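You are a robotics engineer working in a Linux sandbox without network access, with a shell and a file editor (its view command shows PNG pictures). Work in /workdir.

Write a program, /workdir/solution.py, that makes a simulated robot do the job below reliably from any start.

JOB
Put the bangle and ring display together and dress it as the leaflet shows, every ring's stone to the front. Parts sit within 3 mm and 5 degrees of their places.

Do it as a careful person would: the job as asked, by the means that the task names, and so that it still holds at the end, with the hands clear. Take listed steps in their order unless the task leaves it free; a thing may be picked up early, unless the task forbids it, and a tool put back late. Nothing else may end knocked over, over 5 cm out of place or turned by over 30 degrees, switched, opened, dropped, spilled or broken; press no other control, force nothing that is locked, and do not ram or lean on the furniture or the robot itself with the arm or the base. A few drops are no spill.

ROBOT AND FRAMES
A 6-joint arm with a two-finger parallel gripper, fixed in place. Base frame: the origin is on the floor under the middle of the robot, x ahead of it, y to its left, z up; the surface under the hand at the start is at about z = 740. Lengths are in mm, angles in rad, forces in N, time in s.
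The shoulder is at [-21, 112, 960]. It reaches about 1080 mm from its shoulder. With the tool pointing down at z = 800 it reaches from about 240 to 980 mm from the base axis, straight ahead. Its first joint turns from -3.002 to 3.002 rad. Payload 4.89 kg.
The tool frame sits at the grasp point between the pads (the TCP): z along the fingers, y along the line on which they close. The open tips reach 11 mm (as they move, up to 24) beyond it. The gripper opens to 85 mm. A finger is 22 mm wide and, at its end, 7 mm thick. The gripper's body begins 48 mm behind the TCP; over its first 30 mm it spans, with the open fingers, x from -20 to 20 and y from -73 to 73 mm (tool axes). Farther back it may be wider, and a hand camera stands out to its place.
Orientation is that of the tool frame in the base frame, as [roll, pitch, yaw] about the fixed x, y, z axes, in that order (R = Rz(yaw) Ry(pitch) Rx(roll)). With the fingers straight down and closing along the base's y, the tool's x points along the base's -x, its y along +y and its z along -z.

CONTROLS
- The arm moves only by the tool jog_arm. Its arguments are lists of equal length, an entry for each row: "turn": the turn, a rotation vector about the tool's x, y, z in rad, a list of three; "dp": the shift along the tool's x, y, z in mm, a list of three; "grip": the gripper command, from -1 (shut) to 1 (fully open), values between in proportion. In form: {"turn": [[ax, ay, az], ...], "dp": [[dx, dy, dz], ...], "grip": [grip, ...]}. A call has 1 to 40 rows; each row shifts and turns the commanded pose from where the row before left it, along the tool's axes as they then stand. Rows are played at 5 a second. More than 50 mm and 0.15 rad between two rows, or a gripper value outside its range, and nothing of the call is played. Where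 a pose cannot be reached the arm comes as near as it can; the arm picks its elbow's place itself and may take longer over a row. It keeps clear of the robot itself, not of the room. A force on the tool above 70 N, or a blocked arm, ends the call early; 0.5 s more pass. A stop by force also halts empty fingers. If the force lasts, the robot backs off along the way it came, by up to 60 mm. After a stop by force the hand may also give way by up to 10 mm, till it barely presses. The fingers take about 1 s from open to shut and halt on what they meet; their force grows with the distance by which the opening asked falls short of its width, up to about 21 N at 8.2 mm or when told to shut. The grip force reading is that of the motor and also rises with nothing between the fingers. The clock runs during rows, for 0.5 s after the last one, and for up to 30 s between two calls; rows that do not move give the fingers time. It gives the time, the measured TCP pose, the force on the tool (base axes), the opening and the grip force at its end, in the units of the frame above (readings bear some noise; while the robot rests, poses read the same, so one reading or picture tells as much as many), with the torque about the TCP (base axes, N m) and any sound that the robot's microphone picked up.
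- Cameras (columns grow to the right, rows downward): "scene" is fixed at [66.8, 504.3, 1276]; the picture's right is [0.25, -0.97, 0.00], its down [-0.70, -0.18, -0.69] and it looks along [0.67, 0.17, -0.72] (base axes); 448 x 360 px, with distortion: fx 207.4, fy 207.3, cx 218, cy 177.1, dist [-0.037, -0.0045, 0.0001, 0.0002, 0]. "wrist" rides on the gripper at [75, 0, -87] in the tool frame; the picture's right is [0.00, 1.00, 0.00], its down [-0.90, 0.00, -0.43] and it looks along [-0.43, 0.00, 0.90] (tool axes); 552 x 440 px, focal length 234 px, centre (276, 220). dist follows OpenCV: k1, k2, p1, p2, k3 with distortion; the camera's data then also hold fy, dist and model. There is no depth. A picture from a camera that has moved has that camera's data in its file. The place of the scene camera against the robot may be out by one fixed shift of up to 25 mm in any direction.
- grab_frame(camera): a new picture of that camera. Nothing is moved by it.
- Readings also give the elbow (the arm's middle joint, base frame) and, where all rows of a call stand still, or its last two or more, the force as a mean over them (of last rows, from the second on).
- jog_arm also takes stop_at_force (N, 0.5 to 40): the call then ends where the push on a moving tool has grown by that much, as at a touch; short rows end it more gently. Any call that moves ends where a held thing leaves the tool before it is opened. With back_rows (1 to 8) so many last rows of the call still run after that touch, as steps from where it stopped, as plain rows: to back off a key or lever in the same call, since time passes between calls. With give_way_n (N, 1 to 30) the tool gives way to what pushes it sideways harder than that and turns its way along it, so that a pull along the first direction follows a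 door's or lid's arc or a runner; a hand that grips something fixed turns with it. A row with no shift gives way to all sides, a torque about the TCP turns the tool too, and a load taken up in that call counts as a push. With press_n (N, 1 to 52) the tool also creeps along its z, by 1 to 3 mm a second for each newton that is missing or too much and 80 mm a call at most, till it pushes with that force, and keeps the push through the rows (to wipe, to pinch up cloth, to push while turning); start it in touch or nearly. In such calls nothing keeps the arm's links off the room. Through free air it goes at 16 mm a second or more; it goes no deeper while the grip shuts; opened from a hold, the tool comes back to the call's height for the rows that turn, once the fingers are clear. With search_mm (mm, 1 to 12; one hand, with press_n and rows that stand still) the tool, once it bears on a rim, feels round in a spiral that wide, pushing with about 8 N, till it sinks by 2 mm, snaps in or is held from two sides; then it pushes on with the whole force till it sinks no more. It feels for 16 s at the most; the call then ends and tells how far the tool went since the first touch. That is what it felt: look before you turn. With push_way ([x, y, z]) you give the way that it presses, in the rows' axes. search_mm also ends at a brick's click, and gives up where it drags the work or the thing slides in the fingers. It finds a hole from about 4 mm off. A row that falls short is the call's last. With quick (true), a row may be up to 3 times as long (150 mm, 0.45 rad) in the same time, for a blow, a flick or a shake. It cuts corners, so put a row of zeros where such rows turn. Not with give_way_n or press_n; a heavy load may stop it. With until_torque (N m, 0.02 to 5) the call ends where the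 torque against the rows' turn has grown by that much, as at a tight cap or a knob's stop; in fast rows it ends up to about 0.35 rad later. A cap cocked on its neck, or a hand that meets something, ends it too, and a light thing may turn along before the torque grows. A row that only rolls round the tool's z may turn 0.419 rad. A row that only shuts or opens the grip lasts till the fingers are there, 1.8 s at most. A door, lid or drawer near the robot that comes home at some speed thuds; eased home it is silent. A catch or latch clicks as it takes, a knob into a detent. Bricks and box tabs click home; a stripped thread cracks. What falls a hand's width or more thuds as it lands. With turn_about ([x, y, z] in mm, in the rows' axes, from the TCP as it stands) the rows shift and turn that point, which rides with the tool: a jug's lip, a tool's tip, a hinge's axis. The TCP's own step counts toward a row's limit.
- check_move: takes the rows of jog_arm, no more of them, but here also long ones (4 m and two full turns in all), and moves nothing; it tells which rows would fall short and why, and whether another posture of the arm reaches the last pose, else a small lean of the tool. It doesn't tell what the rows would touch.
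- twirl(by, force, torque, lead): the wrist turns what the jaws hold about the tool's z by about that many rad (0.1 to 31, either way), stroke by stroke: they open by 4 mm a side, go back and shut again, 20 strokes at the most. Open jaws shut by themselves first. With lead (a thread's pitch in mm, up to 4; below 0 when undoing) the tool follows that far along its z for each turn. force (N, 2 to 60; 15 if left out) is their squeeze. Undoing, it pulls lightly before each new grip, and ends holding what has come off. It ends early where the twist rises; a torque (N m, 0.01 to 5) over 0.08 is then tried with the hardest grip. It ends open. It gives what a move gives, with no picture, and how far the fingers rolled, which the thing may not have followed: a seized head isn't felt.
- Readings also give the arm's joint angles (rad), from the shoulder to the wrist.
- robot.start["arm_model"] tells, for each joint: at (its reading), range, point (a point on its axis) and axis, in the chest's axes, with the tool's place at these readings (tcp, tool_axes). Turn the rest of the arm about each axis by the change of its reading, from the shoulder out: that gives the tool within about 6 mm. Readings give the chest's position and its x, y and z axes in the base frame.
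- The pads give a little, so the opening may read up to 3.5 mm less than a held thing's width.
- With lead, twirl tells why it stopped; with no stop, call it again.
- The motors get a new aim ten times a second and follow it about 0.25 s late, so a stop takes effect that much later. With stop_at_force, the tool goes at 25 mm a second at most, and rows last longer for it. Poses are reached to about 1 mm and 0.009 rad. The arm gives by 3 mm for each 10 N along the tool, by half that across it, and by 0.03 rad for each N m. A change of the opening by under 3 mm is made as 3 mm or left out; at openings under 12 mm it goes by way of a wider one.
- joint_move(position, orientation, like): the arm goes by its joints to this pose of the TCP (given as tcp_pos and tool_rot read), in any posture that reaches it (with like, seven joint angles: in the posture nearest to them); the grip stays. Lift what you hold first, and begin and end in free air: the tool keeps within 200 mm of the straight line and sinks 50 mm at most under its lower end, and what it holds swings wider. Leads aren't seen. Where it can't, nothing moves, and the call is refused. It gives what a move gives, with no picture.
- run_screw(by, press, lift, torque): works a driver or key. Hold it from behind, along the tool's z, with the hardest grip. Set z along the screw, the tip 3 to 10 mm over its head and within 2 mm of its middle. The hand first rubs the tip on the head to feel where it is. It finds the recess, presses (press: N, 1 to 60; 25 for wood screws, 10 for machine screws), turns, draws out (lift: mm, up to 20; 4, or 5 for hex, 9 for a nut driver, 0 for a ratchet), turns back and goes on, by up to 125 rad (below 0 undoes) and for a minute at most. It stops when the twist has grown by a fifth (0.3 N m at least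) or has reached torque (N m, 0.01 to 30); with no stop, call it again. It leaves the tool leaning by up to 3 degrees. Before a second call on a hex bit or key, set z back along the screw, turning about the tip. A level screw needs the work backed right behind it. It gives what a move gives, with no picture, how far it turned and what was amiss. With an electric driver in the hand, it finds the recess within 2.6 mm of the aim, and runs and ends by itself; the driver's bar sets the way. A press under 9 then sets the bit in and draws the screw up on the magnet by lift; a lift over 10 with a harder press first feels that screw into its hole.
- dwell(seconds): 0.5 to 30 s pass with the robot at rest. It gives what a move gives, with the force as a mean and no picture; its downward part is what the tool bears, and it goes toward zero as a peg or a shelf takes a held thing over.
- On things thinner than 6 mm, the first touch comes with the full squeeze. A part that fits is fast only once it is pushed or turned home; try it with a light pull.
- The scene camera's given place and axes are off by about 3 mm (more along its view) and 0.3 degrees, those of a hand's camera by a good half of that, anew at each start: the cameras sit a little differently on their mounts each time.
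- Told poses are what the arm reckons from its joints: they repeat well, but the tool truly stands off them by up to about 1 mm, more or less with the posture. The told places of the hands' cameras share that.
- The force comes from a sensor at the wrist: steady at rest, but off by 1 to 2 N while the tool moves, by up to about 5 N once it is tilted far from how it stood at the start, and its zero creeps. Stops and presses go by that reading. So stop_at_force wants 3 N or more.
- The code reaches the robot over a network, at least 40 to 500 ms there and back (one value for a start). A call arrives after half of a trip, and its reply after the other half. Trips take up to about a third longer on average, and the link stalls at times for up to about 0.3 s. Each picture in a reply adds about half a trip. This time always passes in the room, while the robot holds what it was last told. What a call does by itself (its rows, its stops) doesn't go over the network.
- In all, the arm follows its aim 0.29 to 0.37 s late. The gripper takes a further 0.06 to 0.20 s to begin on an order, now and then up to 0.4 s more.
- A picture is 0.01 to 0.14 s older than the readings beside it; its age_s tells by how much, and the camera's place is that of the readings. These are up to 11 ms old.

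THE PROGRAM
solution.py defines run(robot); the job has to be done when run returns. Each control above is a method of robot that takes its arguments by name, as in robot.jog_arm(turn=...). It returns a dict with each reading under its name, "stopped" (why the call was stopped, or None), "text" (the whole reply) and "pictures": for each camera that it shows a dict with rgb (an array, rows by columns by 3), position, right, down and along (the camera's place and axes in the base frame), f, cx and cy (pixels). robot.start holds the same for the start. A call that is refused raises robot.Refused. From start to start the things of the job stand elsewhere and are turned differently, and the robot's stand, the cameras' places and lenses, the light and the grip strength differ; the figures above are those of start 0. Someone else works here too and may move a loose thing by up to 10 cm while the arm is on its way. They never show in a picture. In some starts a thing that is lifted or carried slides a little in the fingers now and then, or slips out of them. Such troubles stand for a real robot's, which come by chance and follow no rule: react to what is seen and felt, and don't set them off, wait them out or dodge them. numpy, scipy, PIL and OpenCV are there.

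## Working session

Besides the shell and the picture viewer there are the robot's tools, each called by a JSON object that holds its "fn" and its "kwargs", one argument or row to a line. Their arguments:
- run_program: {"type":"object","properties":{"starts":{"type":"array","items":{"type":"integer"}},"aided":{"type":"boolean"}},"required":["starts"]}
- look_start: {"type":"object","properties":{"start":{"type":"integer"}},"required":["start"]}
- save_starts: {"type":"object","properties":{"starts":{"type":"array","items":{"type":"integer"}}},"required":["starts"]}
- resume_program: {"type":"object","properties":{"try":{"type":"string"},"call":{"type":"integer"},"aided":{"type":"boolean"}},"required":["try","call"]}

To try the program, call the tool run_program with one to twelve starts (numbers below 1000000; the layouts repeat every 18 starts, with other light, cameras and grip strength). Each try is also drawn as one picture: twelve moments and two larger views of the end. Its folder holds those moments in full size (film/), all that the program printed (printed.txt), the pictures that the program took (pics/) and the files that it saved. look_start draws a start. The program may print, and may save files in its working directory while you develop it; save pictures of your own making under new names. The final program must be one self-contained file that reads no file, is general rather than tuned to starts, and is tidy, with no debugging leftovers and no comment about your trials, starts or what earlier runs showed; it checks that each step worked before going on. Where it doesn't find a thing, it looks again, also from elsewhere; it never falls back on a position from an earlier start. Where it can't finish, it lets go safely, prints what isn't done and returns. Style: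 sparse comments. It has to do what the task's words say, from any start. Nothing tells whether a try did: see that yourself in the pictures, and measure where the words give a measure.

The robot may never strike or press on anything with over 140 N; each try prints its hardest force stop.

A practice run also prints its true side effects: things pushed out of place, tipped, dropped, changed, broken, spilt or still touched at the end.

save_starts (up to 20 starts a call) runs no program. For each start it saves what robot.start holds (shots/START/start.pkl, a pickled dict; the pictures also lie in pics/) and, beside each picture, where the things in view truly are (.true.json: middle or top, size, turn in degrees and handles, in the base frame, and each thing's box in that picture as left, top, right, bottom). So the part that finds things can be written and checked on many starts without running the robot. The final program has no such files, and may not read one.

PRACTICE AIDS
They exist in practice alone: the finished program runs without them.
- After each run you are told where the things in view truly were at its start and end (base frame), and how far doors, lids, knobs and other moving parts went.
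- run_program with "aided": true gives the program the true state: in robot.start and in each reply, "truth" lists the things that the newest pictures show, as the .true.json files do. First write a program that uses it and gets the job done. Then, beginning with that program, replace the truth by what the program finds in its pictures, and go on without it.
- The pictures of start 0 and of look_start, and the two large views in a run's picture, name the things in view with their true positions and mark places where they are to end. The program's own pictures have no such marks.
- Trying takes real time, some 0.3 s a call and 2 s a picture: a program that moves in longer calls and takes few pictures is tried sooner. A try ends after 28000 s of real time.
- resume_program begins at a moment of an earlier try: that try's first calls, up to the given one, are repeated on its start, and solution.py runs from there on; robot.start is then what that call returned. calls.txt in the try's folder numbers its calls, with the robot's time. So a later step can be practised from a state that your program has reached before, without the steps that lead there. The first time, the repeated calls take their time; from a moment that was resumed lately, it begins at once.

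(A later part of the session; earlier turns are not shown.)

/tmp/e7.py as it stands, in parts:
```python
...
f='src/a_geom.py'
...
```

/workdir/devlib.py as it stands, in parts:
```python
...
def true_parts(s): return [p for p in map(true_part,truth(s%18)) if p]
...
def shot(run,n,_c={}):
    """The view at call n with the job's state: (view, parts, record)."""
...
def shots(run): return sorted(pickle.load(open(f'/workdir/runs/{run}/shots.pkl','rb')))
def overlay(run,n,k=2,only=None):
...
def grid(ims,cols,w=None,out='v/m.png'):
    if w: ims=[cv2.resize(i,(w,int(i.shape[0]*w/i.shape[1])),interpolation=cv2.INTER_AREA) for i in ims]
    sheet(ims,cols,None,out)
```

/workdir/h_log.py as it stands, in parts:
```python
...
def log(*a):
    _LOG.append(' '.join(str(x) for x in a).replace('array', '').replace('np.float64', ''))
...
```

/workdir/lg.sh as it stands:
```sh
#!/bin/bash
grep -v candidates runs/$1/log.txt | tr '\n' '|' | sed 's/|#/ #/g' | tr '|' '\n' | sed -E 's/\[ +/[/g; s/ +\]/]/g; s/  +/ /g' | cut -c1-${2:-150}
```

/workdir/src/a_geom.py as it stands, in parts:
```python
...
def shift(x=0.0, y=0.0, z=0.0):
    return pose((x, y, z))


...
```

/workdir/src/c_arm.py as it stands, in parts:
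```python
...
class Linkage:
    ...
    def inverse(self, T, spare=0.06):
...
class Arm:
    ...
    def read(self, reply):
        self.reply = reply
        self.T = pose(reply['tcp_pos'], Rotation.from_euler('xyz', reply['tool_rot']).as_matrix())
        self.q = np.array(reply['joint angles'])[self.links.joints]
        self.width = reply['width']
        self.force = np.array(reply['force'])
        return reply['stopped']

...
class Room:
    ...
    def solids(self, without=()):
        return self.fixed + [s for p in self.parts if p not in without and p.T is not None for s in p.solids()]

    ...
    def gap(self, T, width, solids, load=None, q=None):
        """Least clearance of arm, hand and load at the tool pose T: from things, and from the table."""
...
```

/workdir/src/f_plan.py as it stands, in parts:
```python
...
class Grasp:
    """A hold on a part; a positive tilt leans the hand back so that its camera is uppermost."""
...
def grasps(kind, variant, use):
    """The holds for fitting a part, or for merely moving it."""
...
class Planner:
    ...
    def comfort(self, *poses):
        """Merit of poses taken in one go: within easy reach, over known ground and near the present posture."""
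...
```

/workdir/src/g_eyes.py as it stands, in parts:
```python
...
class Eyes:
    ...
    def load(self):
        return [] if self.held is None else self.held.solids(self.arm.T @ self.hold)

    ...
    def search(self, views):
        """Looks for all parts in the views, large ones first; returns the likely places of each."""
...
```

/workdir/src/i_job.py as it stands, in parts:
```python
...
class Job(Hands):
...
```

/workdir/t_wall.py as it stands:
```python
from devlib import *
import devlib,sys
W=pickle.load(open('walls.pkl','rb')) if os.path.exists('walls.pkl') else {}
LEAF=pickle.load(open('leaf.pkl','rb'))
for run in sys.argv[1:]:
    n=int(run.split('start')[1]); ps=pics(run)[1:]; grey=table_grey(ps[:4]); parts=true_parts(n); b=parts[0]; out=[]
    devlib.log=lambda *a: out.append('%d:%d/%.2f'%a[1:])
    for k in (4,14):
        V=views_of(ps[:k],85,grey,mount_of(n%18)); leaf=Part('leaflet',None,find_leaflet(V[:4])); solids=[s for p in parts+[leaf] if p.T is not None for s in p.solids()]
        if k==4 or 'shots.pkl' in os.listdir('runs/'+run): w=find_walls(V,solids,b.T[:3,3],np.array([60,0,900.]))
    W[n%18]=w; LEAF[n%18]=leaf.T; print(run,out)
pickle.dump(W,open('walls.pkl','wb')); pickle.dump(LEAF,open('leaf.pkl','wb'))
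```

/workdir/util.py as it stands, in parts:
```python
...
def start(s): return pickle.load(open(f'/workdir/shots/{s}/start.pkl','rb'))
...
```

```bash
cd /workdir && python t_wall.py 020_start6 020_start8 020_start9 020_start11 020_start14; python brief.py 020 | grep -v "no grasp suits" | cut -c1-400 | awk '!/FINAL/{print substr($0,1,110)} /FINAL/{print}'
```

```text
020_start6 ['90:650/0.15', '180:445/0.23', '270:750/0.09', '90:650/0.24', '180:445/0.24', '270:750/0.09']
020_start8 ['90:635/0.15', '180:410/0.20', '270:650/0.02', '90:635/0.15', '180:410/0.20', '270:645/0.04']
020_start9 ['90:665/0.14', '180:450/0.22', '270:540/0.08', '90:665/0.14', '180:450/0.24', '270:540/0.07']
020_start11 ['90:790/0.08', '180:540/0.17', '270:505/0.06', '90:790/0.08', '180:540/0.24', '270:505/0.07']
020_start14 ['90:660/0.19', '180:560/0.19', '270:535/0.06', '90:660/0.19', '180:560/0.21', '270:700/0.06']
== 020_start1 done 1276.5
  #130 MISS gilt bangle [2.16 0.05 0.01] 2.2 0.4
  #225 hold green bangle w 75.7 1 [0.7 0.9] [-0.74 -0.28 2.14] [-0. 0.43 0.05]
  #233 MISS green bangle [5.76 -0.31 0.03] 5.8 2.4
  #243 hold green bangle w 75.7 1 [0.55 0.81] [-1.16 -0.11 2.32] [0. 0.2 0.23]
  #251 MISS green bangle [5.93 -0.37 0.04] 5.9 1.9
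  #261 hold green bangle w 75.7 1 [0.59 0.79] [-1.43 -0.29 1.74] [-0. 0.24 0.32]
  #269 MISS green bangle [3.36 -0.34 0.02] 3.4 2.0
  #287 MISS green bangle [3.21 -0.3 0.08] 3.2 1.6
  #305 MISS green bangle [5.31 -0.1 0.05] 5.3 2.2
  #473 FIND orange ring None
  #510 MISS orange ring [0.05 0.75 -0.85] 0.3 3.0
  #520 hold orange ring w 23.2 1 [0.47 0.75] [-0.13 0.29 -0.49] [0.01 3.35 -0.16]
  #607 MISS pink ring [-0.02 0.1 0.89] 0.7 3.4
  #638 MISS blue ring [-0.13 0.08 0.46] 0.4 2.6
  #640 MISS purple ring [0.29 -0.66 1.52] 0.6 3.0
  #644 MISS pink ring [0.21 0.1 1.43] 1.0 2.9
  #644 FINAL board [0.11 -1.2 ] pop(-0.7 0.2 0.0 y0 t0) bab(0.0 -0.5 0.0 y0 t0) gib(-0.4 0.2 -0.5 y-1 t90) reb(-0.3 -0.5 0.5 y-1 t90) grb(1.5 0.2 0.5 y-1 t90) blb(0.6 -0.5 0.5 y0 t90) shc(-0.4 -0.8 0.0 t0) mec(0.8 -0.1 0.0 t0) tac(0.7 0.6 0.0 t0) mec(-0.1 0.6 0.0 t0) shc(0.4 0.6 0.0 t0) orr(0.3 -0.4 0.0 y0 t2) blr(0.1 0.3 -0.4 y2 t1) pur(0.7 0.3 0.2 y0 t0) grr(0.6 1.0 -0.4 y1 t1)
  picks 28 {'stand': 1, 'search': 5}
== 020_start11 Not done: orange ring, blue ring, purple ring, green ring, pink ring
  #68 take bar -60.0 24 23.5
  #79 HELD bar [2.32 -1.7 -0.09] [2.1 -1.37 -0.49] 0
  #96 HELD bar [0.72 -2.74 -0.09] [0.28 -1.68 0.13] 0
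  #117 HELD gilt bangle [-1.76 -0.86 -2.02] [-1.48 -0.31 -2.02] 0
  #119 HELD gilt bangle [-2.56 -0.25 -0.64] [-2.29 0.3 -0.64] 90
  #137 HELD gilt bangle [-4.95 0.47 3.79] [-4.63 0.58 4.2 ] 93
  #145 MISS gilt bangle [4.93 -0.27 0.07] 4.9 0.7
  #155 HELD gilt bangle [-2.97 0.47 1.08] [-2.83 0.68 0.9 ] 90
  #173 HELD red bangle [-2.65 -1.17 -2.19] [-2.13 -0.65 -1.54] 0
  #193 HELD red bangle [-2.73 0.31 0.59] [-2.54 0.82 0.5 ] 90
  #211 HELD green bangle [-1.71 -0.41 -2.35] [-1.37 -0.06 -1.35] 0
  #213 hold green bangle w 76.8 1 [0.43 0.67] [2.77 0.71 -3.24] [-0.45 -4.99 -0.41]
  #213 HELD green bangle [-4.76 -0.54 4.12] [-2.03 0.61 1.3 ] 90
  #235 MISS green bangle [-3.97 0.51 -0.32] 4.0 2.4
  #253 MISS green bangle [2.34 0.61 0.02] 2.4 1.4
  #263 hold green bangle w 76.8 1 [0.71 0.91] [-1.13 1.3 1.04] [-0. -1.04 -0.34]
  #301 HELD blue bangle [-2.64 0.85 0.28] [-2.53 1. 0.44] 90
  #320 HELD short cone [-2.51 -1.31 -1.65] [-2.46 -0.7 -1.23] 0
  #364 HELD tall cone [0.03 -2.99 0.05] [0.49 -2.08 -0.47] 0
  #387 HELD medium cone [-2.85 0.5 -1.51] [-3. 0.91 -1.74] 0
  #389 HELD medium cone [-2.87 0.52 -1.07] [-3.03 0.92 -1.3 ] 0
  #421 FIND orange ring None
  #461 MISS orange ring [1.28 -0.44 0.54] 1.1 5.9
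  #471 HELD orange ring [-1.99 0.68 3. ] [-0.94 0.36 3.72] 2
  #473 HELD orange ring [-1.77 1.08 2.18] [-0.72 0.76 2.9 ] 2
  #480 MISS orange ring [0.67 -0.15 0.2 ] 0.6 3.8
  #490 HELD orange ring [-1.39 1.05 2.94] [-1.17 0.85 3.07] 3
  #492 HELD orange ring [-1.68 1.08 2.66] [-1.45 0.88 2.79] 2
  #499 MISS orange ring [0.56 0.09 0.27] 0.5 5.3
  #515 HELD orange ring [-2.29 1.15 3.83] [-2.14 1.02 4.38] 3
  #517 HELD orange ring [-2.35 1.1 3.37] [-2.2 0.97 3.92] 2
  #524 MISS orange ring [0.57 -0.48 0.88] 0.4 4.2
  #534 HELD orange ring [-1.98 0.91 3.81] [-2.1 0.8 4.57] 2
  #536 HELD orange ring [-2.16 0.45 3.43] [-2.28 0.34 4.2 ] 1
  #543 MISS orange ring [2.48 0.99 0.65] 2.6 58.6
  #557 HELD orange ring [-1.21 0.67 2.24] [-0.78 0.58 1.83] 1
  #566 MISS orange ring [1.18 -0.43 -0.21] 1.2 6.6
  #576 HELD orange ring [-1.89 1.14 3.14] [-1.78 1.15 3.33] 4
  #578 HELD orange ring [-1.45 0.81 3.09] [-1.35 0.83 3.28] 2
  #585 MISS orange ring [1.47 -0.04 -0.26] 1.5 9.1
  #601 hold orange ring w 23.2 1 [0.48 0.74] [-1.04 -0.19 1.86] [-0. 2.97 0.23]
  #601 HELD orange ring [-1.62 0.99 2.69] [-2.85 0.76 4.93] 3
  #603 HELD orange ring [-1.6 0.79 3.26] [-2.83 0.56 5.5 ] 2
  #610 MISS orange ring [1.36 0.39 -0.87] 1.6 8.0
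  #626 HELD orange ring [-3.24 1.02 4.94] [-2.75 1.01 5.79] 2
  #628 HELD orange ring [-2.35 1.36 4.18] [-1.85 1.35 5.03] 2
  #635 MISS orange ring [2.61 0.61 1.59] 3.1 58.4
  #649 HELD orange ring [-2.37 1.41 3.59] [-2.31 1.14 3.54] 3
  #651 HELD orange ring [-1.6 0.83 3.47] [-1.54 0.55 3.42] 4
  #658 MISS orange ring [1.31 0.15 -0.55] 1.4 9.1
  #672 HELD orange ring [-3.09 0.71 5.37] [-2.87 0.48 6.24] 5
  #674 HELD orange ring [-2.73 0.52 5.18] [-2.52 0.29 6.05] 2
  #681 MISS orange ring [2.29 0.07 1.76] 2.8 62.1
  #695 HELD orange ring [-1.94 0.66 3.12] [-1.97 0.29 3.47] 7
  #697 HELD orange ring [-2.45 1.45 3.44] [-2.48 1.07 3.79] 4
  #704 MISS orange ring [1.86 0.58 0.88] 2.1 54.1
  #727 MISS orange ring [0.3 -0.72 0.47] 0.4 7.6
  #738 REPLY 741 time_s: 1619.2 | tcp_pos: [420.1, 533.0, 834.9] | tool_rot: [3.07, -0.449, -2.258] | force: [
  #738 TROUBLE orange ring the fingers missed the orange ring
  #745 FINAL board [-3.79 0.36] pop(0.1 -0.3 0.0 y0 t0) bab(0.9 0.3 0.0 y0 t0) gib(1.6 0.0 -0.5 y0 t90) reb(0.8 -0.1 0.5 y0 t90) grb(2.1 0.9 0.5 y-1 t90) blb(0.3 -1.0 0.5 y1 t90) shc(-0.0 1.0 0.0 t0) mec(-0.7 0.4 0.0 t0) tac(-0.6 0.5 0.0 t0) mec(-0.7 -0.9 0.0 t0) shc(-0.6 -0.8 0.0 t0) orr(-2.4 1.6 0.0 y-5 t14) blr(-163.5 171.9 -66.4 y125 t0) pur(-194.5 -110.0 -72.8 y-101 t0) grr(-429.7 32.1 -66.4 
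  picks 41 {'stand': 2, 'search': 6}
== 020_start14 done 1377.6
  #64 take bar -60.0 24 23.6
  #94 hold bar w 45.9 1 [0.78 0.98] [-1.17 1.1 0.42] [-0. -0.36 0. ]
  #138 MISS gilt bangle [161.39 0.24 0.06] 161.4 2.8
  #168 REPLY 172 time_s: 409.9 | tcp_pos: [872.3, 389.1, 784.2] | tool_rot: [-3.138, -0.791, 1.306] | force: [
  #168 TROUBLE red bangle the hand was stopped: stopped in row 7: the held thing left the tool; the commanded 
  #176 FIND red bangle [873.07 391.98 771.11]
  #235 hold green bangle w 76.3 1 [0.53 0.79] [2.14 0.86 -1.98] [0.42 -4.77 0.39]
  #235 HELD green bangle [-1.45 -0.9 3.15] [0.94 -0.05 1.37] 90
  #355 FIND tall cone None
  #373 HELD tall cone [2.39 0.14 1.33] [1.58 0.02 1.78] 0
  #449 MISS orange ring [-1.09 3.05 -5.73] 2.3 2.5
  #454 TROUBLE orange ring the hand was stopped: stopped in row 10: the held thing left the tool; the commande
  #462 FIND orange ring [435.91 584.82 848.81]
  #470 MISS orange ring [-1.19 -1.35 -1.91] 2.5 5.7
  #539 HELD green ring [-0.66 0.25 -2.56] [-1.3 0.5 -2.42] 1
  #567 MISS pink ring [-0.45 1.15 -1.47] 0.7 5.6
  #586 MISS pink ring [-0.07 1.28 -0.36] 0.9 3.1
  #623 FINAL board [-0.09 -1.05] pop(0.0 0.1 0.0 y0 t0) bab(0.0 0.1 0.0 y0 t0) gib(-0.5 0.2 0.5 y0 t90) reb(0.6 -0.0 0.5 y0 t90) grb(0.0 0.6 0.5 y0 t90) blb(0.5 -1.3 0.5 y0 t90) shc(-0.7 0.8 0.0 t0) mec(-0.8 0.3 0.0 t0) tac(-0.0 0.1 0.0 t0) mec(-0.1 -0.4 0.0 t0) shc(-0.2 -1.0 0.0 t0) orr(-1.2 1.1 0.0 y-1 t3) blr(-0.4 1.0 -0.4 y0 t0) pur(-0.5 0.5 0.2 y1 t0) grr(-0.6 -0.1 -0.4 y0 t1)
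  picks 28 {'stand': 2, 'search': 5}
== 020_start6 done 1458.8
  #62 align 0.43 [0.87 0.69 -0.48] [0.01]
  #131 MISS gilt bangle [3.93 -0.12 0.04] 3.9 0.5
  #161 hold red bangle w 76.5 1 [0.47 0.68] [2.65 0.06 -0.45] [-1.21 -4.5 -1.12]
  #161 HELD red bangle [-3. -1.03 0.76] [-0.77 -0.2 -0.38] 90
  #225 MISS green bangle [2.23 -0.03 0.12] 2.2 1.4
  #243 MISS green bangle [5.19 -0.21 0.03] 5.2 1.8
  #261 MISS green bangle [5.54 0.03 0.05] 5.5 1.8
  #279 MISS green bangle [2.43 -0.23 0.07] 2.4 1.2
  #297 MISS green bangle [5.3 -0.15 0.07] 5.3 1.7
  #315 MISS green bangle [5.66 -0.19 0.04] 5.7 1.9
  #333 MISS green bangle [6.34 -0.12 0.05] 6.3 1.6
  #363 hold blue bangle w 76.5 1 [0.42 0.65] [3.18 0.62 -2.38] [-1.33 -3.68 -1.23]
  #363 HELD blue bangle [-3.27 -1.54 2.81] [-0.33 -0.41 0.84] 90
  #371 MISS blue bangle [6.73 -0.2 0.07] 6.7 0.1
  #393 TROUBLE short cone the short cone is not where it was
  #393 FIND short cone [180.51 635.13 740. ]
  #452 HELD medium cone [-260.27 72.48 -109.92] [-260.94 72.67 -109.91] 0
  #454 hold medium cone w 31.2 1 [0.44 0.78] [1.01 0.94 -3.46] [0.02 6.8 0.01]
  #454 HELD medium cone [153.89 27.22 146.45] [152.02 28.37 142.25] 0
  #461 hold medium cone w 31.2 1 [0.45 0.91] [2.34 0.36 -2.76] [0. 11.38 0.01]
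  #461 HELD medium cone [165.83 27.01 127.53] [161.74 28.51 119.77] 0
  #461 TROUBLE medium cone the medium cone cannot be fitted as it is held
  #464 HELD medium cone [166.1 27.01 127.1 ] [162.01 28.51 119.34] 0
  #466 hold medium cone w 31.2 2 [0.3 0.32 0.59] [-9.06 0.31 7.23] [0.24 9.06 0.01]
  #466 HELD medium cone [424.52 -341.24 99.85] [407.22 -339.31 99. ] 0
  #470 FIND medium cone [583.2 301.96 746. ]
  #513 FIND tall cone None
  #586 FIND orange ring None
  #650 HELD purple ring [-2.56 -0.42 0.23] [-2.99 -0.25 -0.37] 0
  #678 MISS green ring [-1.11 0.65 -1.9 ] 0.9 3.6
  #716 MISS pink ring [0.19 -1.21 2.63] 1.1 2.7
  #735 MISS pink ring [0.07 -0.84 2.41] 1.1 2.9
  #772 FINAL board [1.69 -1.17] pop(0.0 -0.5 0.0 y1 t0) bab(-0.7 0.2 0.0 y1 t0) gib(-0.4 -1.2 -0.5 y1 t90) reb(0.4 0.2 0.5 y2 t90) grb(0.8 -1.9 0.5 y1 t90) blb(-0.8 0.9 0.5 y0 t90) shc(1.0 -0.8 0.0 t0) mec(0.8 -1.5 0.0 t0) tac(0.7 -0.8 0.0 t0) mec(0.6 -0.1 0.0 t0) shc(0.4 0.6 0.0 t0) orr(0.3 -0.4 0.0 y0 t1) blr(0.8 -0.4 -0.4 y1 t1) pur(0.0 -0.4 -0.8 y0 t2) grr(0.6 1.0 0.6 y2 t3)
  picks 33 {'stand': 0, 'search': 5}
== 020_start8 done 1270.7
  #59 align 0.44 [1.34 -0.95 -0.13] [-0.07]
  #69 take bar -60.0 24 23.5
  #121 hold red bangle w 76.0 1 [0.52 0.8 ] [3.06 0.3 -0.98] [0.66 -4.22 0.62]
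  #121 HELD red bangle [-1.7 0.16 2.29] [0.86 -0.3 1.39] 90
  #203 hold blue bangle w 75.1 1 [0.5 0.83] [2.15 -0.07 -1.98] [0.6 -4.6 0.56]
  #203 HELD blue bangle [-1.51 0.48 2.34] [0.74 0.37 1.17] 90
  #250 MISS blue bangle [-2.79 0.09 0.01] 2.8 1.9
  #281 hold green bangle w 76.3 1 [0.52 0.84] [2.67 0.71 -1.63] [0.05 -6.09 0.04]
  #281 HELD green bangle [-1.74 -0.21 2.22] [0.71 -0.41 0.65] 90
  #289 MISS green bangle [-4.37 -0.01 0.08] 4.4 2.5
  #311 TROUBLE short cone the short cone is not where it was
  #311 FIND short cone [152.93 849.96 740. ]
  #442 FIND orange ring None
  #589 FINAL board [0.47 1.42] pop(-0.2 0.2 0.0 y1 t0) bab(-0.2 0.2 0.0 y0 t0) gib(-0.6 -0.0 0.5 y0 t90) reb(-1.1 0.4 -0.5 y0 t90) grb(-1.5 -0.8 0.5 y0 t90) blb(-1.7 1.2 0.5 y0 t90) shc(0.4 0.1 0.0 t0) mec(-0.4 -0.4 0.0 t0) tac(0.1 0.6 0.0 t0) mec(-0.0 0.9 0.0 t0) shc(-0.1 -0.3 0.0 t0) orr(-0.3 0.4 0.0 y-1 t0) blr(-0.4 0.7 -0.4 y0 t3) pur(-0.5 1.0 0.2 y-1 t0) grr(0.1 0.5 -0.4 y0 t0)
  picks 24 {'stand': 0, 'search': 6}
== 020_start9 Not done: orange ring, blue ring, purple ring, green ring, pink ring
  #96 TROUBLE gilt bangle the fingers missed the gilt bangle
  #103 FIND gilt bangle [592.82 300.37 747.5 ]
  #160 MISS gilt bangle [2.76 -0.07 0.07] 2.8 0.6
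  #232 hold green bangle w 75.2 1 [0.54 0.77] [2.27 0.21 -0.97] [0.1 -5.68 0.09]
  #232 HELD green bangle [-3.37 0.2 1.65] [-0.78 0.73 0.77] 90
  #253 MISS green bangle [-2.76 -0.12 -0.09] 2.8 1.5
  #427 FIND orange ring None
  #471 take orange ring -60.0 24 21.6
  #471 take orange ring -60.0 24 21.6
  #471 take orange ring -60.0 24 21.6
  #471 take orange ring -60.0 24 21.6
  #471 take orange ring -60.0 24 21.6
  #471 take orange ring -60.0 24 21.6
  #471 take orange ring -60.0 24 21.6
  #471 take orange ring -60.0 24 21.6
  #471 take orange ring -60.0 24 21.6
  #471 take orange ring -60.0 24 21.6
  #471 take orange ring -60.0 24 21.6
  #471 take orange ring -60.0 24 21.6
  #471 take orange ring -60.0 24 21.6
  #471 take orange ring -60.0 24 21.6
  #471 FINAL board [-0.7 -0.48] pop(0.4 0.2 0.0 y-1 t0) bab(0.4 0.2 0.0 y-1 t0) gib(-0.1 0.5 0.5 y0 t90) reb(0.2 -0.7 -0.5 y-1 t90) grb(-0.3 1.1 0.5 y-1 t90) blb(0.4 -1.3 0.5 y-1 t90) shc(-0.3 0.9 0.0 t0) mec(-0.4 0.7 0.0 t0) tac(-0.4 -0.8 0.0 t0) mec(-0.5 -1.0 0.0 t0) shc(-0.6 -1.2 0.0 t0) orr(488.5 -111.8 -60.0 y-137 t0) blr(192.1 -96.9 -66.4 y-71 t0) pur(67.5 206.4 -72.8 y66 t0) grr(151.6 -37.8
  picks 19 {'stand': 4, 'search': 4}
```

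```bash
cd /workdir && ./lg.sh 020_start6 120 | awk '/MISS green bangle/{c++} c>=2&&c<4' | head -50
```

```text
 MISS green bangle [2.23 -0.03 0.12] 2.2 1.4
 TRUE green bangle [-0.34 0.27 -2.5] -94.6 92
pick green bangle 11.7 tilt 15 15 #228
 sight green bangle 0.87 [-1.86 3.49 -0.34] [0.2 0.21 -0.01] #230
 sight green bangle 0.87 [0.27 0.44 -0.19] [-0.32 -0.33 0.29]
 at [-0.02 0.94 0.36] [0.3 0.3 0.1] #235
 hold green bangle w 74.8 0 [0.63 0.78] [0.2 0.78 0.16] [0. -0. -0.]
 HELD green bangle [-1.45 -0.57 2.05] [-1.4 -0.18 1.95] 92
 hung False [0.17 -0.02 -0.73] [1.1 0.4 0.4] #241
 released 0.03 0.9 #243
 align 0.81 [-2.26 1.8 -0.3] [0.23]
 sight green bangle 0.84 [3.56 -3.78 0.03] [-1.26 -1.27 0.01]
 MISS green bangle [5.19 -0.21 0.03] 5.2 1.8
 TRUE green bangle [2.49 0.24 -2.5] -93.6 91
pick green bangle 11.7 tilt 15 15 #246
 sight green bangle 0.78 [-1.52 3.31 -0.51] [1.09 1.1 -0.38] #248
 sight green bangle 0.86 [0.52 0.34 -0.01] [-0.59 -0.6 0.85]
 at [0.2 0.22 0.16] [0.5 0.4 0.5] #253
 hold green bangle w 75.5 0 [0.7 0.76] [0.59 0.83 0.49] [-0. -0. -0.]
 HELD green bangle [-0.84 0.09 1.47] [-0.73 0.51 1.65] 92
 hung False [0.85 0.05 -0.74] [0.7 0. 1.] #259
 released 0.03 0.9 #261
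 align 0.83 [-1.72 1.47 0.02] [0.16]
 sight green bangle 0.84 [3.98 -3.85 0.05] [-1.17 -1.2 0.59]
```

```bash
cd /workdir && cat > /tmp/a.py <<'E'
from devlib import *
run='020_start6'; S=[n for n in shots(run) if 243<=n<=261]; print(S)
grid([overlay(run,n,2) for n in S],3,640)
E
python /tmp/a.py
```

```text
[243, 246, 248, 253, 259, 261]
```

View /workdir/v/m.png

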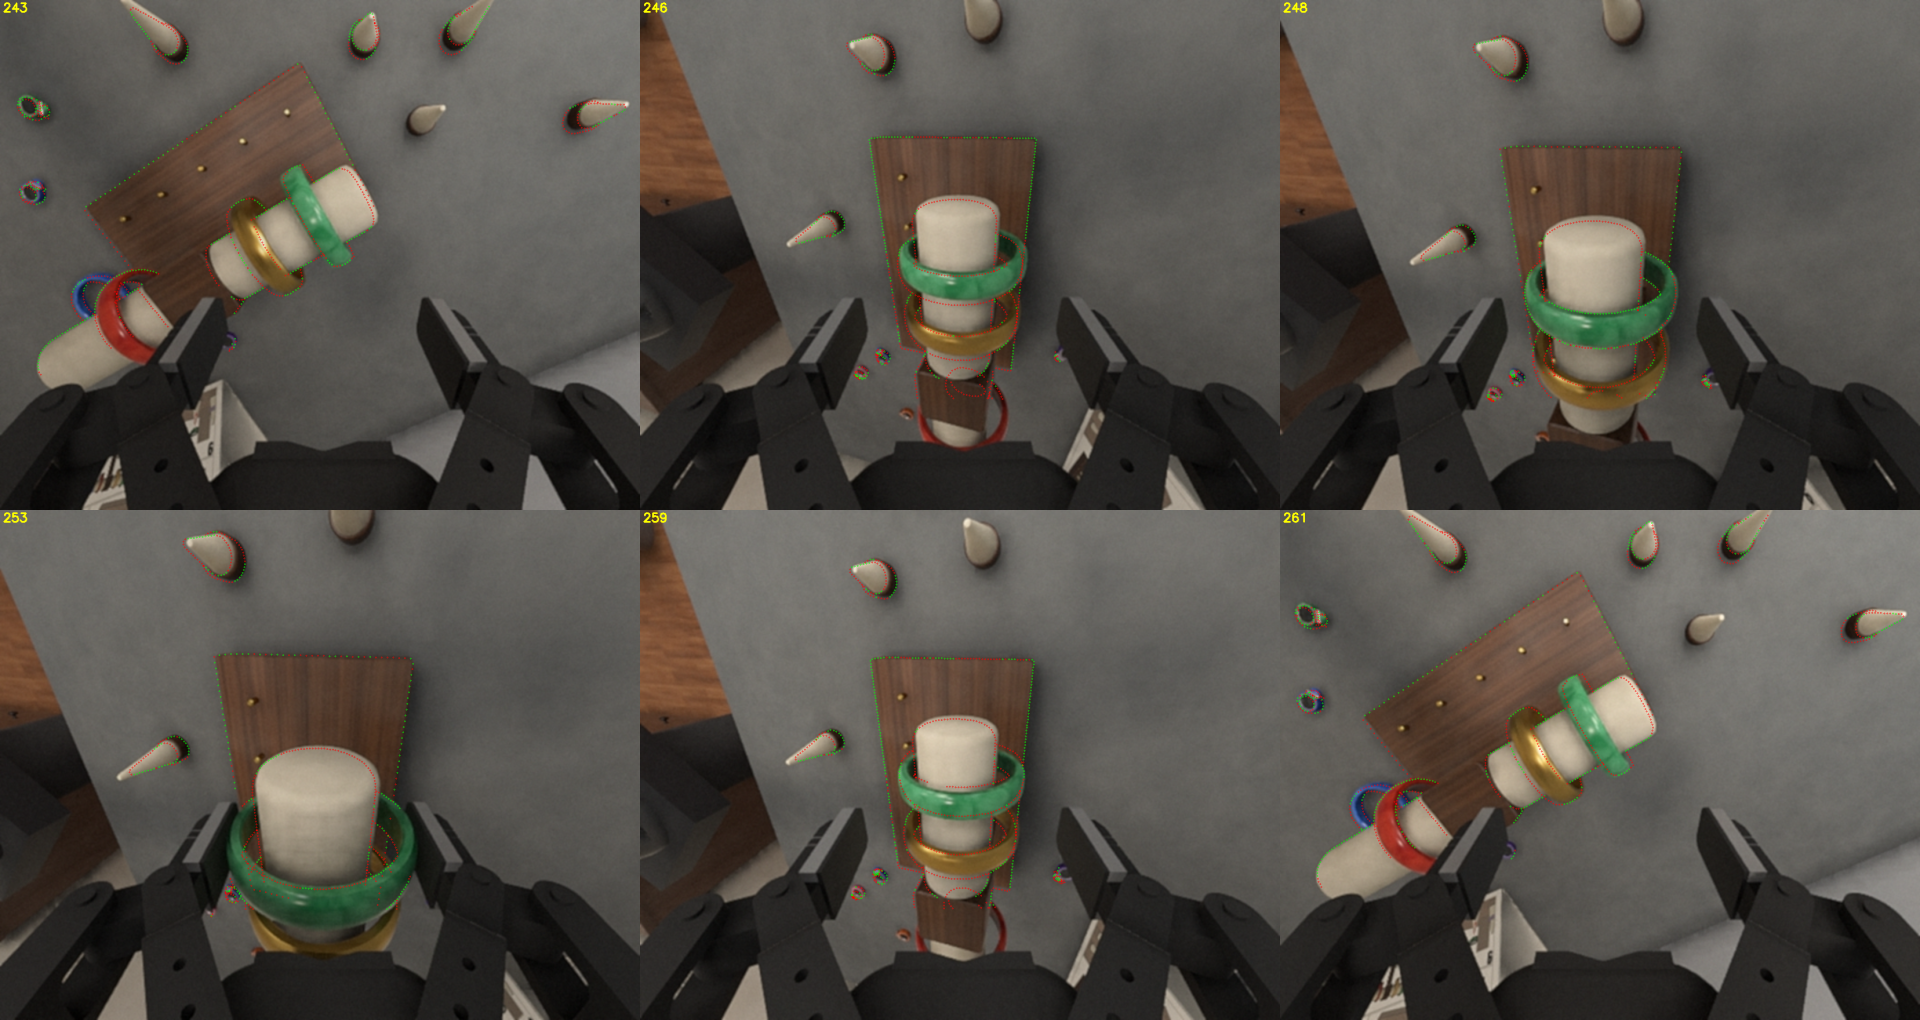

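```bash
cd /workdir && python t_bang.py 020_start1 020_start6 020_start8 020_start11 020_start14 020_start9 > /tmp/o.txt; awk '{m=0; for(i=1;i<=NF;i++) {}; print}' /tmp/o.txt | python -c "
import sys,re
for l in sys.stdin:
    m=re.search(r'\[(.*?)\]',l); v=[float(x) for x in m[1].replace(',',' ').split()]
    if max(abs(x) for x in v[1:])>1.1 or 'rms' in l: print(l.strip())
"; grep -h calibrate runs/020*/log.txt runs/019*/log.txt; ./lg.sh 020_start11 120 | awk '/FIND orange/{c++} c>=1' | head -42
```

```text
start8 289 gre true -5.5 [ 1.5  1.2  1.2  1.2] ray [ 0.0  0.1 -1.0]
tart14 292 blu true 11.2 [-1.2 -1.2 -1.1 -0.9] ray [-0.1  0.1 -1.0]
rms [0.96, 0.53, 0.52, 0.5] max [ 2.6  1.2  1.2  1.2]
calibrate [-0.61  0.59  0.03  1.04  0.73 -0.24  0.4   0.09  0.09] [ 0.57 -0.84  0.81]
calibrate [-0.01 -0.12 -1.65  1.25  2.35  2.87  0.17  0.19  0.4 ] [ 1.28 -2.2  -0.51]
calibrate [ 0.7   0.52 -1.24 -0.24  3.18 -0.67 -0.23  0.19 -0.12] [0.3  1.31 1.53]
calibrate [ 0.31 -0.12 -0.08 -0.34  1.6   1.38  0.25  0.    0.06] [ 0.75 -1.65  0.28]
calibrate [-0.99  0.08  1.   -3.07  1.17 -0.91 -0.02 -0.13  0.04] [-0.94 -0.04  0.16]
calibrate [-0.43  0.1  -0.17 -0.82  2.37 -1.51  0.31  0.04  0.11] [ 0.85 -1.25  0.66]
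calibrate [-0.86  0.05 -0.19  1.4   0.67 -0.36  0.39  0.04  0.09] [ 0.34 -0.78  0.92]
calibrate [ 0.25  0.17 -0.16  0.77  1.67  2.88  0.38  0.   -0.06] [ 0.13 -0.47  0.7 ]
calibrate [ 0.   -0.48  0.05  0.06  1.75 -3.11 -0.26  0.11 -0.05] [ 0.55 -0.22 -0.01]
FIND orange ring None #423 #425 #428
 sight orange ring 0.2 [-4.51 -1.69 0.] [25.5 -102.05 9.74] #431
 sight orange ring 0.14 [-4.37 -0.76 0.] [0. 0. 29.28] #434
 sight orange ring 0.29 [-0.6 -0.29 -3.34] [-0.04 0.55 -92.52] #436 #439 #441
 sight orange ring 0.84 [-0.23 -0.34 0.] [0. 0. -20.34]
pick orange ring 17.6 tilt 22 22 #445
 sight orange ring 0.86 [0.69 2.32 0.] [0. 0. 2.59] #447
 sight orange ring 0.81 [-0.61 -0.07 0.] [0. 0. -0.48]
 at [0.12 0.14 -0.01] [-1.6 -0.6 0.1] #452
 hold orange ring w 23.2 0 [0.78 0.73] [-0.26 1.34 -0.22] [0.28 0. -0.69]
 HELD orange ring [0.13 -2.08 -0.43] [0.04 -1.36 -0.57] 0 #454
 hold orange ring w 23.2 0 [0.74 0.76] [0.18 -0.26 0.15] [-1.31 -0. 3.26]
 HELD orange ring [0.1 0.54 0.32] [0.01 1.27 0.18] 0
 align 0.66 [-2.56 1.14 -1.2] [-0.77]
 seated stopped in row 12: the force on the tool changed by as much as was asked; the commanded pose now lies on the row
 released 0.04 0.66 #461
 align 0.81 [-0.02 1.92 -1.65] [-0.69]
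 sight orange ring 0.67 [1.49 -0.42 0.08] [0.3 2.29 -4.72]
 MISS orange ring [1.28 -0.44 0.54] 1.1 5.9
 TRUE orange ring [3.61 -0.08 0.] -0.8 2
pick orange ring 18.0 tilt 23 22 #464
 sight orange ring 0.57 [-0.61 0.36 -0.59] [0.56 -1.32 8.26] #466
 sight orange ring 0.69 [-1.04 -0.33 2.78] [-0.05 -1.58 -5.66]
 at [-0.82 -0.25 -0.43] [0.1 1.3 1.2] #471
 hold orange ring w 23.2 0 [0.71 0.77] [0.42 -0.17 0.34] [-1.31 0. 3.28]
 HELD orange ring [-1.99 0.68 3.] [-0.94 0.36 3.72] 2 #473
 hold orange ring w 23.2 0 [0.74 0.78] [0.13 -0.31 0.11] [0.79 0. -1.97]
 HELD orange ring [-1.77 1.08 2.18] [-0.72 0.76 2.9] 2
 align 0.69 [-2.5 1.05 -0.94] [-0.8]
 seated stopped in row 11: the force on the tool changed by as much as was asked; the commanded pose now lies on the row
 released 0.03 0.72 #480
 align 0.81 [-0.27 1.76 -1.75] [-0.66]
 sight orange ring 0.63 [1.57 -0.32 -2.68] [-1.17 2.7 -1.78]
 MISS orange ring [0.67 -0.15 0.2] 0.6 3.8
 TRUE orange ring [3.61 -0.08 0.] 1.2 2
pick orange ring 18.0 tilt 25 22 #483
 sight orange ring 0.66 [-1.02 0.79 1.23] [-1.06 -1.74 5.34] #485
 sight orange ring 0.65 [-0.64 -0.34 1.97] [0.99 0.2 -1.81]
 at [-0.21 -0.2 0.14] [0.9 1.1 1.5] #490
 hold orange ring w 23.2 0 [0.81 0.85] [0.23 -0.26 0.19] [-0.35 -0. 0.86]
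 HELD orange ring [-1.39 1.05 2.94] [-1.17 0.85 3.07] 3 #492
 hold orange ring w 23.2 0 [0.86 0.86] [0.12 -0.32 0.1] [-0.01 0. 0.04]
```

```bash
cd /workdir && cat > t_rs.py <<'E'
import sys,re,glob,numpy as np
def nums(s): return [float(x) for x in re.findall(r'-?\d+\.?\d*(?:e-?\d+)?',s)]
R=[]
for pat in sys.argv[1:]:
  for d in sorted(glob.glob(f'/workdir/runs/{pat}*')):
    L=open(d+'/log.txt').read().split('\n'); seen={}; out=[]; yawb=0
    for i,l in enumerate(L):
        if l.startswith('#'): n=int(l[1:])
        if l.startswith(' align'): yawb=nums(l)[-1]
        m=re.match(r' MISS (\w+) ring',l)
        if m and L[i+1].startswith(' TRUE') and m[1] not in seen:
            seen[m[1]]=1; s=nums(L[i-1]); t=nums(L[i+1]); v=nums(l)
            out.append('%d:%s q%.2f m%.1f(%+.1f)|y%+.1f t%d'%(n,m[1][:2],s[0],v[-1],s[-1],t[-2]-yawb,t[-1])); R.append((v[-1],t[-2]-yawb,t[-1]))
    print(d[-10:],'  '.join(out))
R=np.array(R); print(len(R),'yaw rms',np.sqrt((R[:,1]**2).mean()),'tilt',np.bincount(R[:,2].astype(int)))
E
python t_rs.py 016_start0 016_start7 019 020
```

```text
016_start0 499:or q0.73 m1.8(-1.4)|y+1.0 t0  517:bl q0.76 m2.3(+1.9)|y+2.8 t1  535:pu q0.73 m4.3(+3.8)|y+4.8 t3  571:gr q0.70 m5.9(+5.9)|y+4.9 t2
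016_start7 480:or q0.78 m2.6(+2.2)|y+0.4 t0  537:bl q0.81 m1.9(+1.1)|y+1.5 t0  556:pu q0.80 m2.4(+1.8)|y+2.6 t1  576:gr q0.81 m2.1(+1.7)|y+1.6 t0
019_start1 
019_start4 441:or q0.70 m1.2(+0.1)|y+0.5 t0  460:bl q0.77 m0.9(-0.8)|y-0.4 t1  516:pu q0.77 m2.5(-2.3)|y-1.5 t1  535:gr q0.77 m2.2(-2.0)|y-0.5 t0
019_start5 425:or q0.82 m0.9(-0.3)|y+0.6 t0  445:bl q0.82 m1.8(-1.2)|y+0.5 t0  464:pu q0.80 m1.4(-0.0)|y+0.6 t0  484:gr q0.81 m0.9(+0.4)|y+0.5 t0
020_start1 510:or q0.68 m3.0(+2.0)|y+0.7 t0  550:bl q0.73 m2.0(+1.2)|y+1.6 t1  569:pu q0.75 m1.8(-0.4)|y-0.3 t0  588:gr q0.75 m1.2(+0.8)|y+0.6 t1
20_start11 461:or q0.67 m5.9(-4.7)|y-0.1 t2
20_start14 449:or q0.65 m2.5(-1.3)|y+0.4 t2  508:bl q0.71 m0.5(-0.2)|y+0.3 t0  527:pu q0.70 m0.4(-0.2)|y+1.2 t1  546:gr q0.77 m1.0(-1.0)|y+0.2 t1
020_start6 621:or q0.73 m2.4(-0.6)|y+0.3 t2  640:bl q0.74 m2.4(+2.0)|y+0.6 t1  659:pu q0.71 m1.7(+1.5)|y-0.5 t2  678:gr q0.75 m3.6(+3.1)|y+2.4 t0
020_start8 495:or q0.82 m1.5(-0.9)|y-0.9 t0  514:bl q0.77 m2.0(-0.3)|y+0.1 t3  533:pu q0.81 m1.8(-0.9)|y-1.0 t0  552:gr q0.78 m2.0(-1.4)|y-0.0 t0
020_start9 
33 yaw rms 1.6157632589865722 tilt [17  9  5  2]
```

```bash
cd /workdir && cat >> devlib.py <<'E'
class _Fake:
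    Refused=ValueError
    def __init__(s,n): s.start=start(n%18)
def job_at(run,n):
    """A Job with the state at picture n (no robot)."""
    v,parts,r=shot(run,n); k=int(run.split('start')[1]); J=Job(_Fake(k))
    for p,q in zip(J.room.parts,parts): p.T,p.mounted=q.T,q.mounted
    J.room.ground=r['ground']; J.room.walls=pickle.load(open('walls.pkl','rb')).get(k%18,[]); J.fix=r['fix']; J.grey=r['grey']
    J.arm.T=J.arm.aim=r['tool']; J.arm.q=J.arm.links.inverse(r['tool'],0); J.arm.width=r['width']
    if r['held'] is not None:
        J.held=J.room.parts[r['held']]; J.held.T=None; J.hold=r['hold']; J.grasp=Grasp.__new__(Grasp); J.grasp.__dict__.update(r['grasp'])
    return J,v,r
E
cat > /tmp/a.py <<'E'
from devlib import *
np.set_printoptions(suppress=True,precision=1,linewidth=200)
J,v,r=job_at('020_start9',471)
for p in J.kit[-5:]: print(p,None if p.T is None else (p.T[:3,3],p.T[:3,2]))
p=J.rings['orange']; th=J.room.solids((p,))
print(true_parts(9)[8].T[:3,3])
for g in grasps('ring','orange','move')[:30:4]:
    T=p.T@g.at; print(T[:3,2],J.planner.comfort(T,T@shift(z=-60),shift(z=25)@T),J.arm.links.inverse(T),np.round(J.room.gap(T,g.opening,th),1))
grid([overlay('020_start9',n,2) for n in shots('020_start9')[-3:]]+[overlay('020_start11',n,2) for n in shots('020_start11')[:3]],3,600)
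E
python /tmp/a.py; ./lg.sh 020_start9 150 | awk '/FIND orange/{c++} c>=1' | head -16;  ./lg.sh 020_start9 150 | awk '/pick gilt/{c++} c==1' | head -12; grep -A3 "^#96" runs/020_start9/log.txt | head -0; grep candidates runs/020_start9/log.txt | grep orange | cut -c1-200
```

```text
orange ring (array([-323. ,  669.5,  751.5]), array([0.8, 0.6, 0. ]))
blue ring (array([288.6, 340.6, 744.5]), array([0., 0., 1.]))
purple ring (array([459.4, 603. , 744.5]), array([0., 0., 1.]))
green ring (array([380.5, 331.8, 744.5]), array([0., 0., 1.]))
pink ring (array([336.8, 253.8, 744.5]), array([0., 0., 1.]))
[437.7 152.1 744.5]
[-0.8 -0.6 -0. ] None None [-99. -99.]
[-0.9 -0.4 -0.1] -21.191156228588415 [1.6 1.4 0.6 0.6 0.5 2.1] [ 54.  -50.9]
[-0.7 -0.7  0.1] None None [-99. -99.]
[-0.6 -0.8  0.2] None None [-99. -99.]
[-0.8 -0.6  0. ] None None [-99. -99.]
[-0.7 -0.7  0.1] None None [-99. -99.]
[-0.6 -0.8  0.2] None None [-99. -99.]
[-1.  -0.3 -0.1] None None [-99. -99.]
FIND orange ring None #429 #431 #433
 sight orange ring 0.2 [-1.65 5.2 0.] [-34.08 29.42 -6.13] #435 #437 #439
 sight orange ring 0.5 [5.26 -4.54 0.] [-53.27 -29.04 27.92] #441
 sight orange ring 0.16 [4.27 -2.18 0.] [0. 0. 106.13] #443
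 sight orange ring 0.13 [2.59 5.27 0.] [72.13 -20.57 2.91] #446 #448 #450 #453
 sight orange ring 0.1 [-1.98 -4.33 0.] [-0. -0. -157.55] #456
 sight orange ring 0.07 [-4.31 -3.15 0.] [11.03 119.5 1.22] #459 #461 #463 #465 #467 #469 #471
 sight orange ring 0.5 [-1.79 0.94 0.] [0. 0. 11.96]
 take orange ring -60.0 24 21.6
TROUBLE orange ring no grasp suits the orange ring
 take orange ring -60.0 24 21.6
TROUBLE orange ring no grasp suits the orange ring
 take orange ring -60.0 24 21.6
TROUBLE orange ring no grasp suits the orange ring
 take orange ring -60.0 24 21.6
TROUBLE orange ring no grasp suits the orange ring
pick gilt bangle 23.5 tilt 45 45 #94
 sight gilt bangle 0.66 [0.99 2.64 0.] [0. 0. -0.] #96
 sight gilt bangle 0.52 [0.04 0.2 0.] [0. 0. 0.]
 at [-0.23 -0.48 -0.4] [0. 0.4 1.2]
TROUBLE gilt bangle the fingers missed the gilt bangle #103
 released 0.0 0.03
FIND gilt bangle [592.82 300.37 747.5] #105 #107 #109
 sight gilt bangle 0.62 [-0.27 -1.06 0.] [0. 0. 0.]
 candidates orange ring [(0.49, ([-307.,  647.]), 'orange'), (0.37, ([-308.,  484.]), 'orange')]
 candidates orange ring [(0.51, ([-303.,  648.]), 'orange'), (0.35, ([-306.,  474.]), 'orange')]
 candidates orange ring [(0.72, ([458., 478.]), 'orange'), (0.47, ([434., 497.]), 'orange'), (0.46, ([334., 396.]), 'orange'), (0.45, ([330., 405.]), 'orange'), (0.44, ([432., 497.]), 'orange'), (0.39
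 candidates orange ring [(0.69, ([-93., 438.]), 'orange'), (0.65, ([-93., 426.]), 'orange'), (0.6, ([-72., 365.]), 'orange'), (0.54, ([-80., 366.]), 'orange'), (0.47, ([430., 179.]), 'orange')]
 candidates orange ring [(0.59, ([ 11., 326.]), 'orange'), (0.59, ([ 10., 249.]), 'orange'), (0.52, ([ 13., 257.]), 'orange'), (0.48, ([366., 558.]), 'orange'), (0.48, ([400., 504.]), 'orange'), (0.48
 candidates orange ring [(0.34, ([388., 560.]), 'orange')]
 candidates orange ring [(0.39, ([258., 567.]), 'orange'), (0.39, ([441., 499.]), 'orange'), (0.37, ([336., 479.]), 'orange'), (0.37, ([349., 623.]), 'orange'), (0.31, ([330., 489.]), 'orange')]
 candidates orange ring [(0.82, ([-323.,  670.]), 'orange'), (0.72, ([-182.,  365.]), 'orange'), (0.69, ([-36., 372.]), 'orange'), (0.65, ([-25., 367.]), 'orange'), (0.62, ([-315.,  652.]), 'orange'),
```

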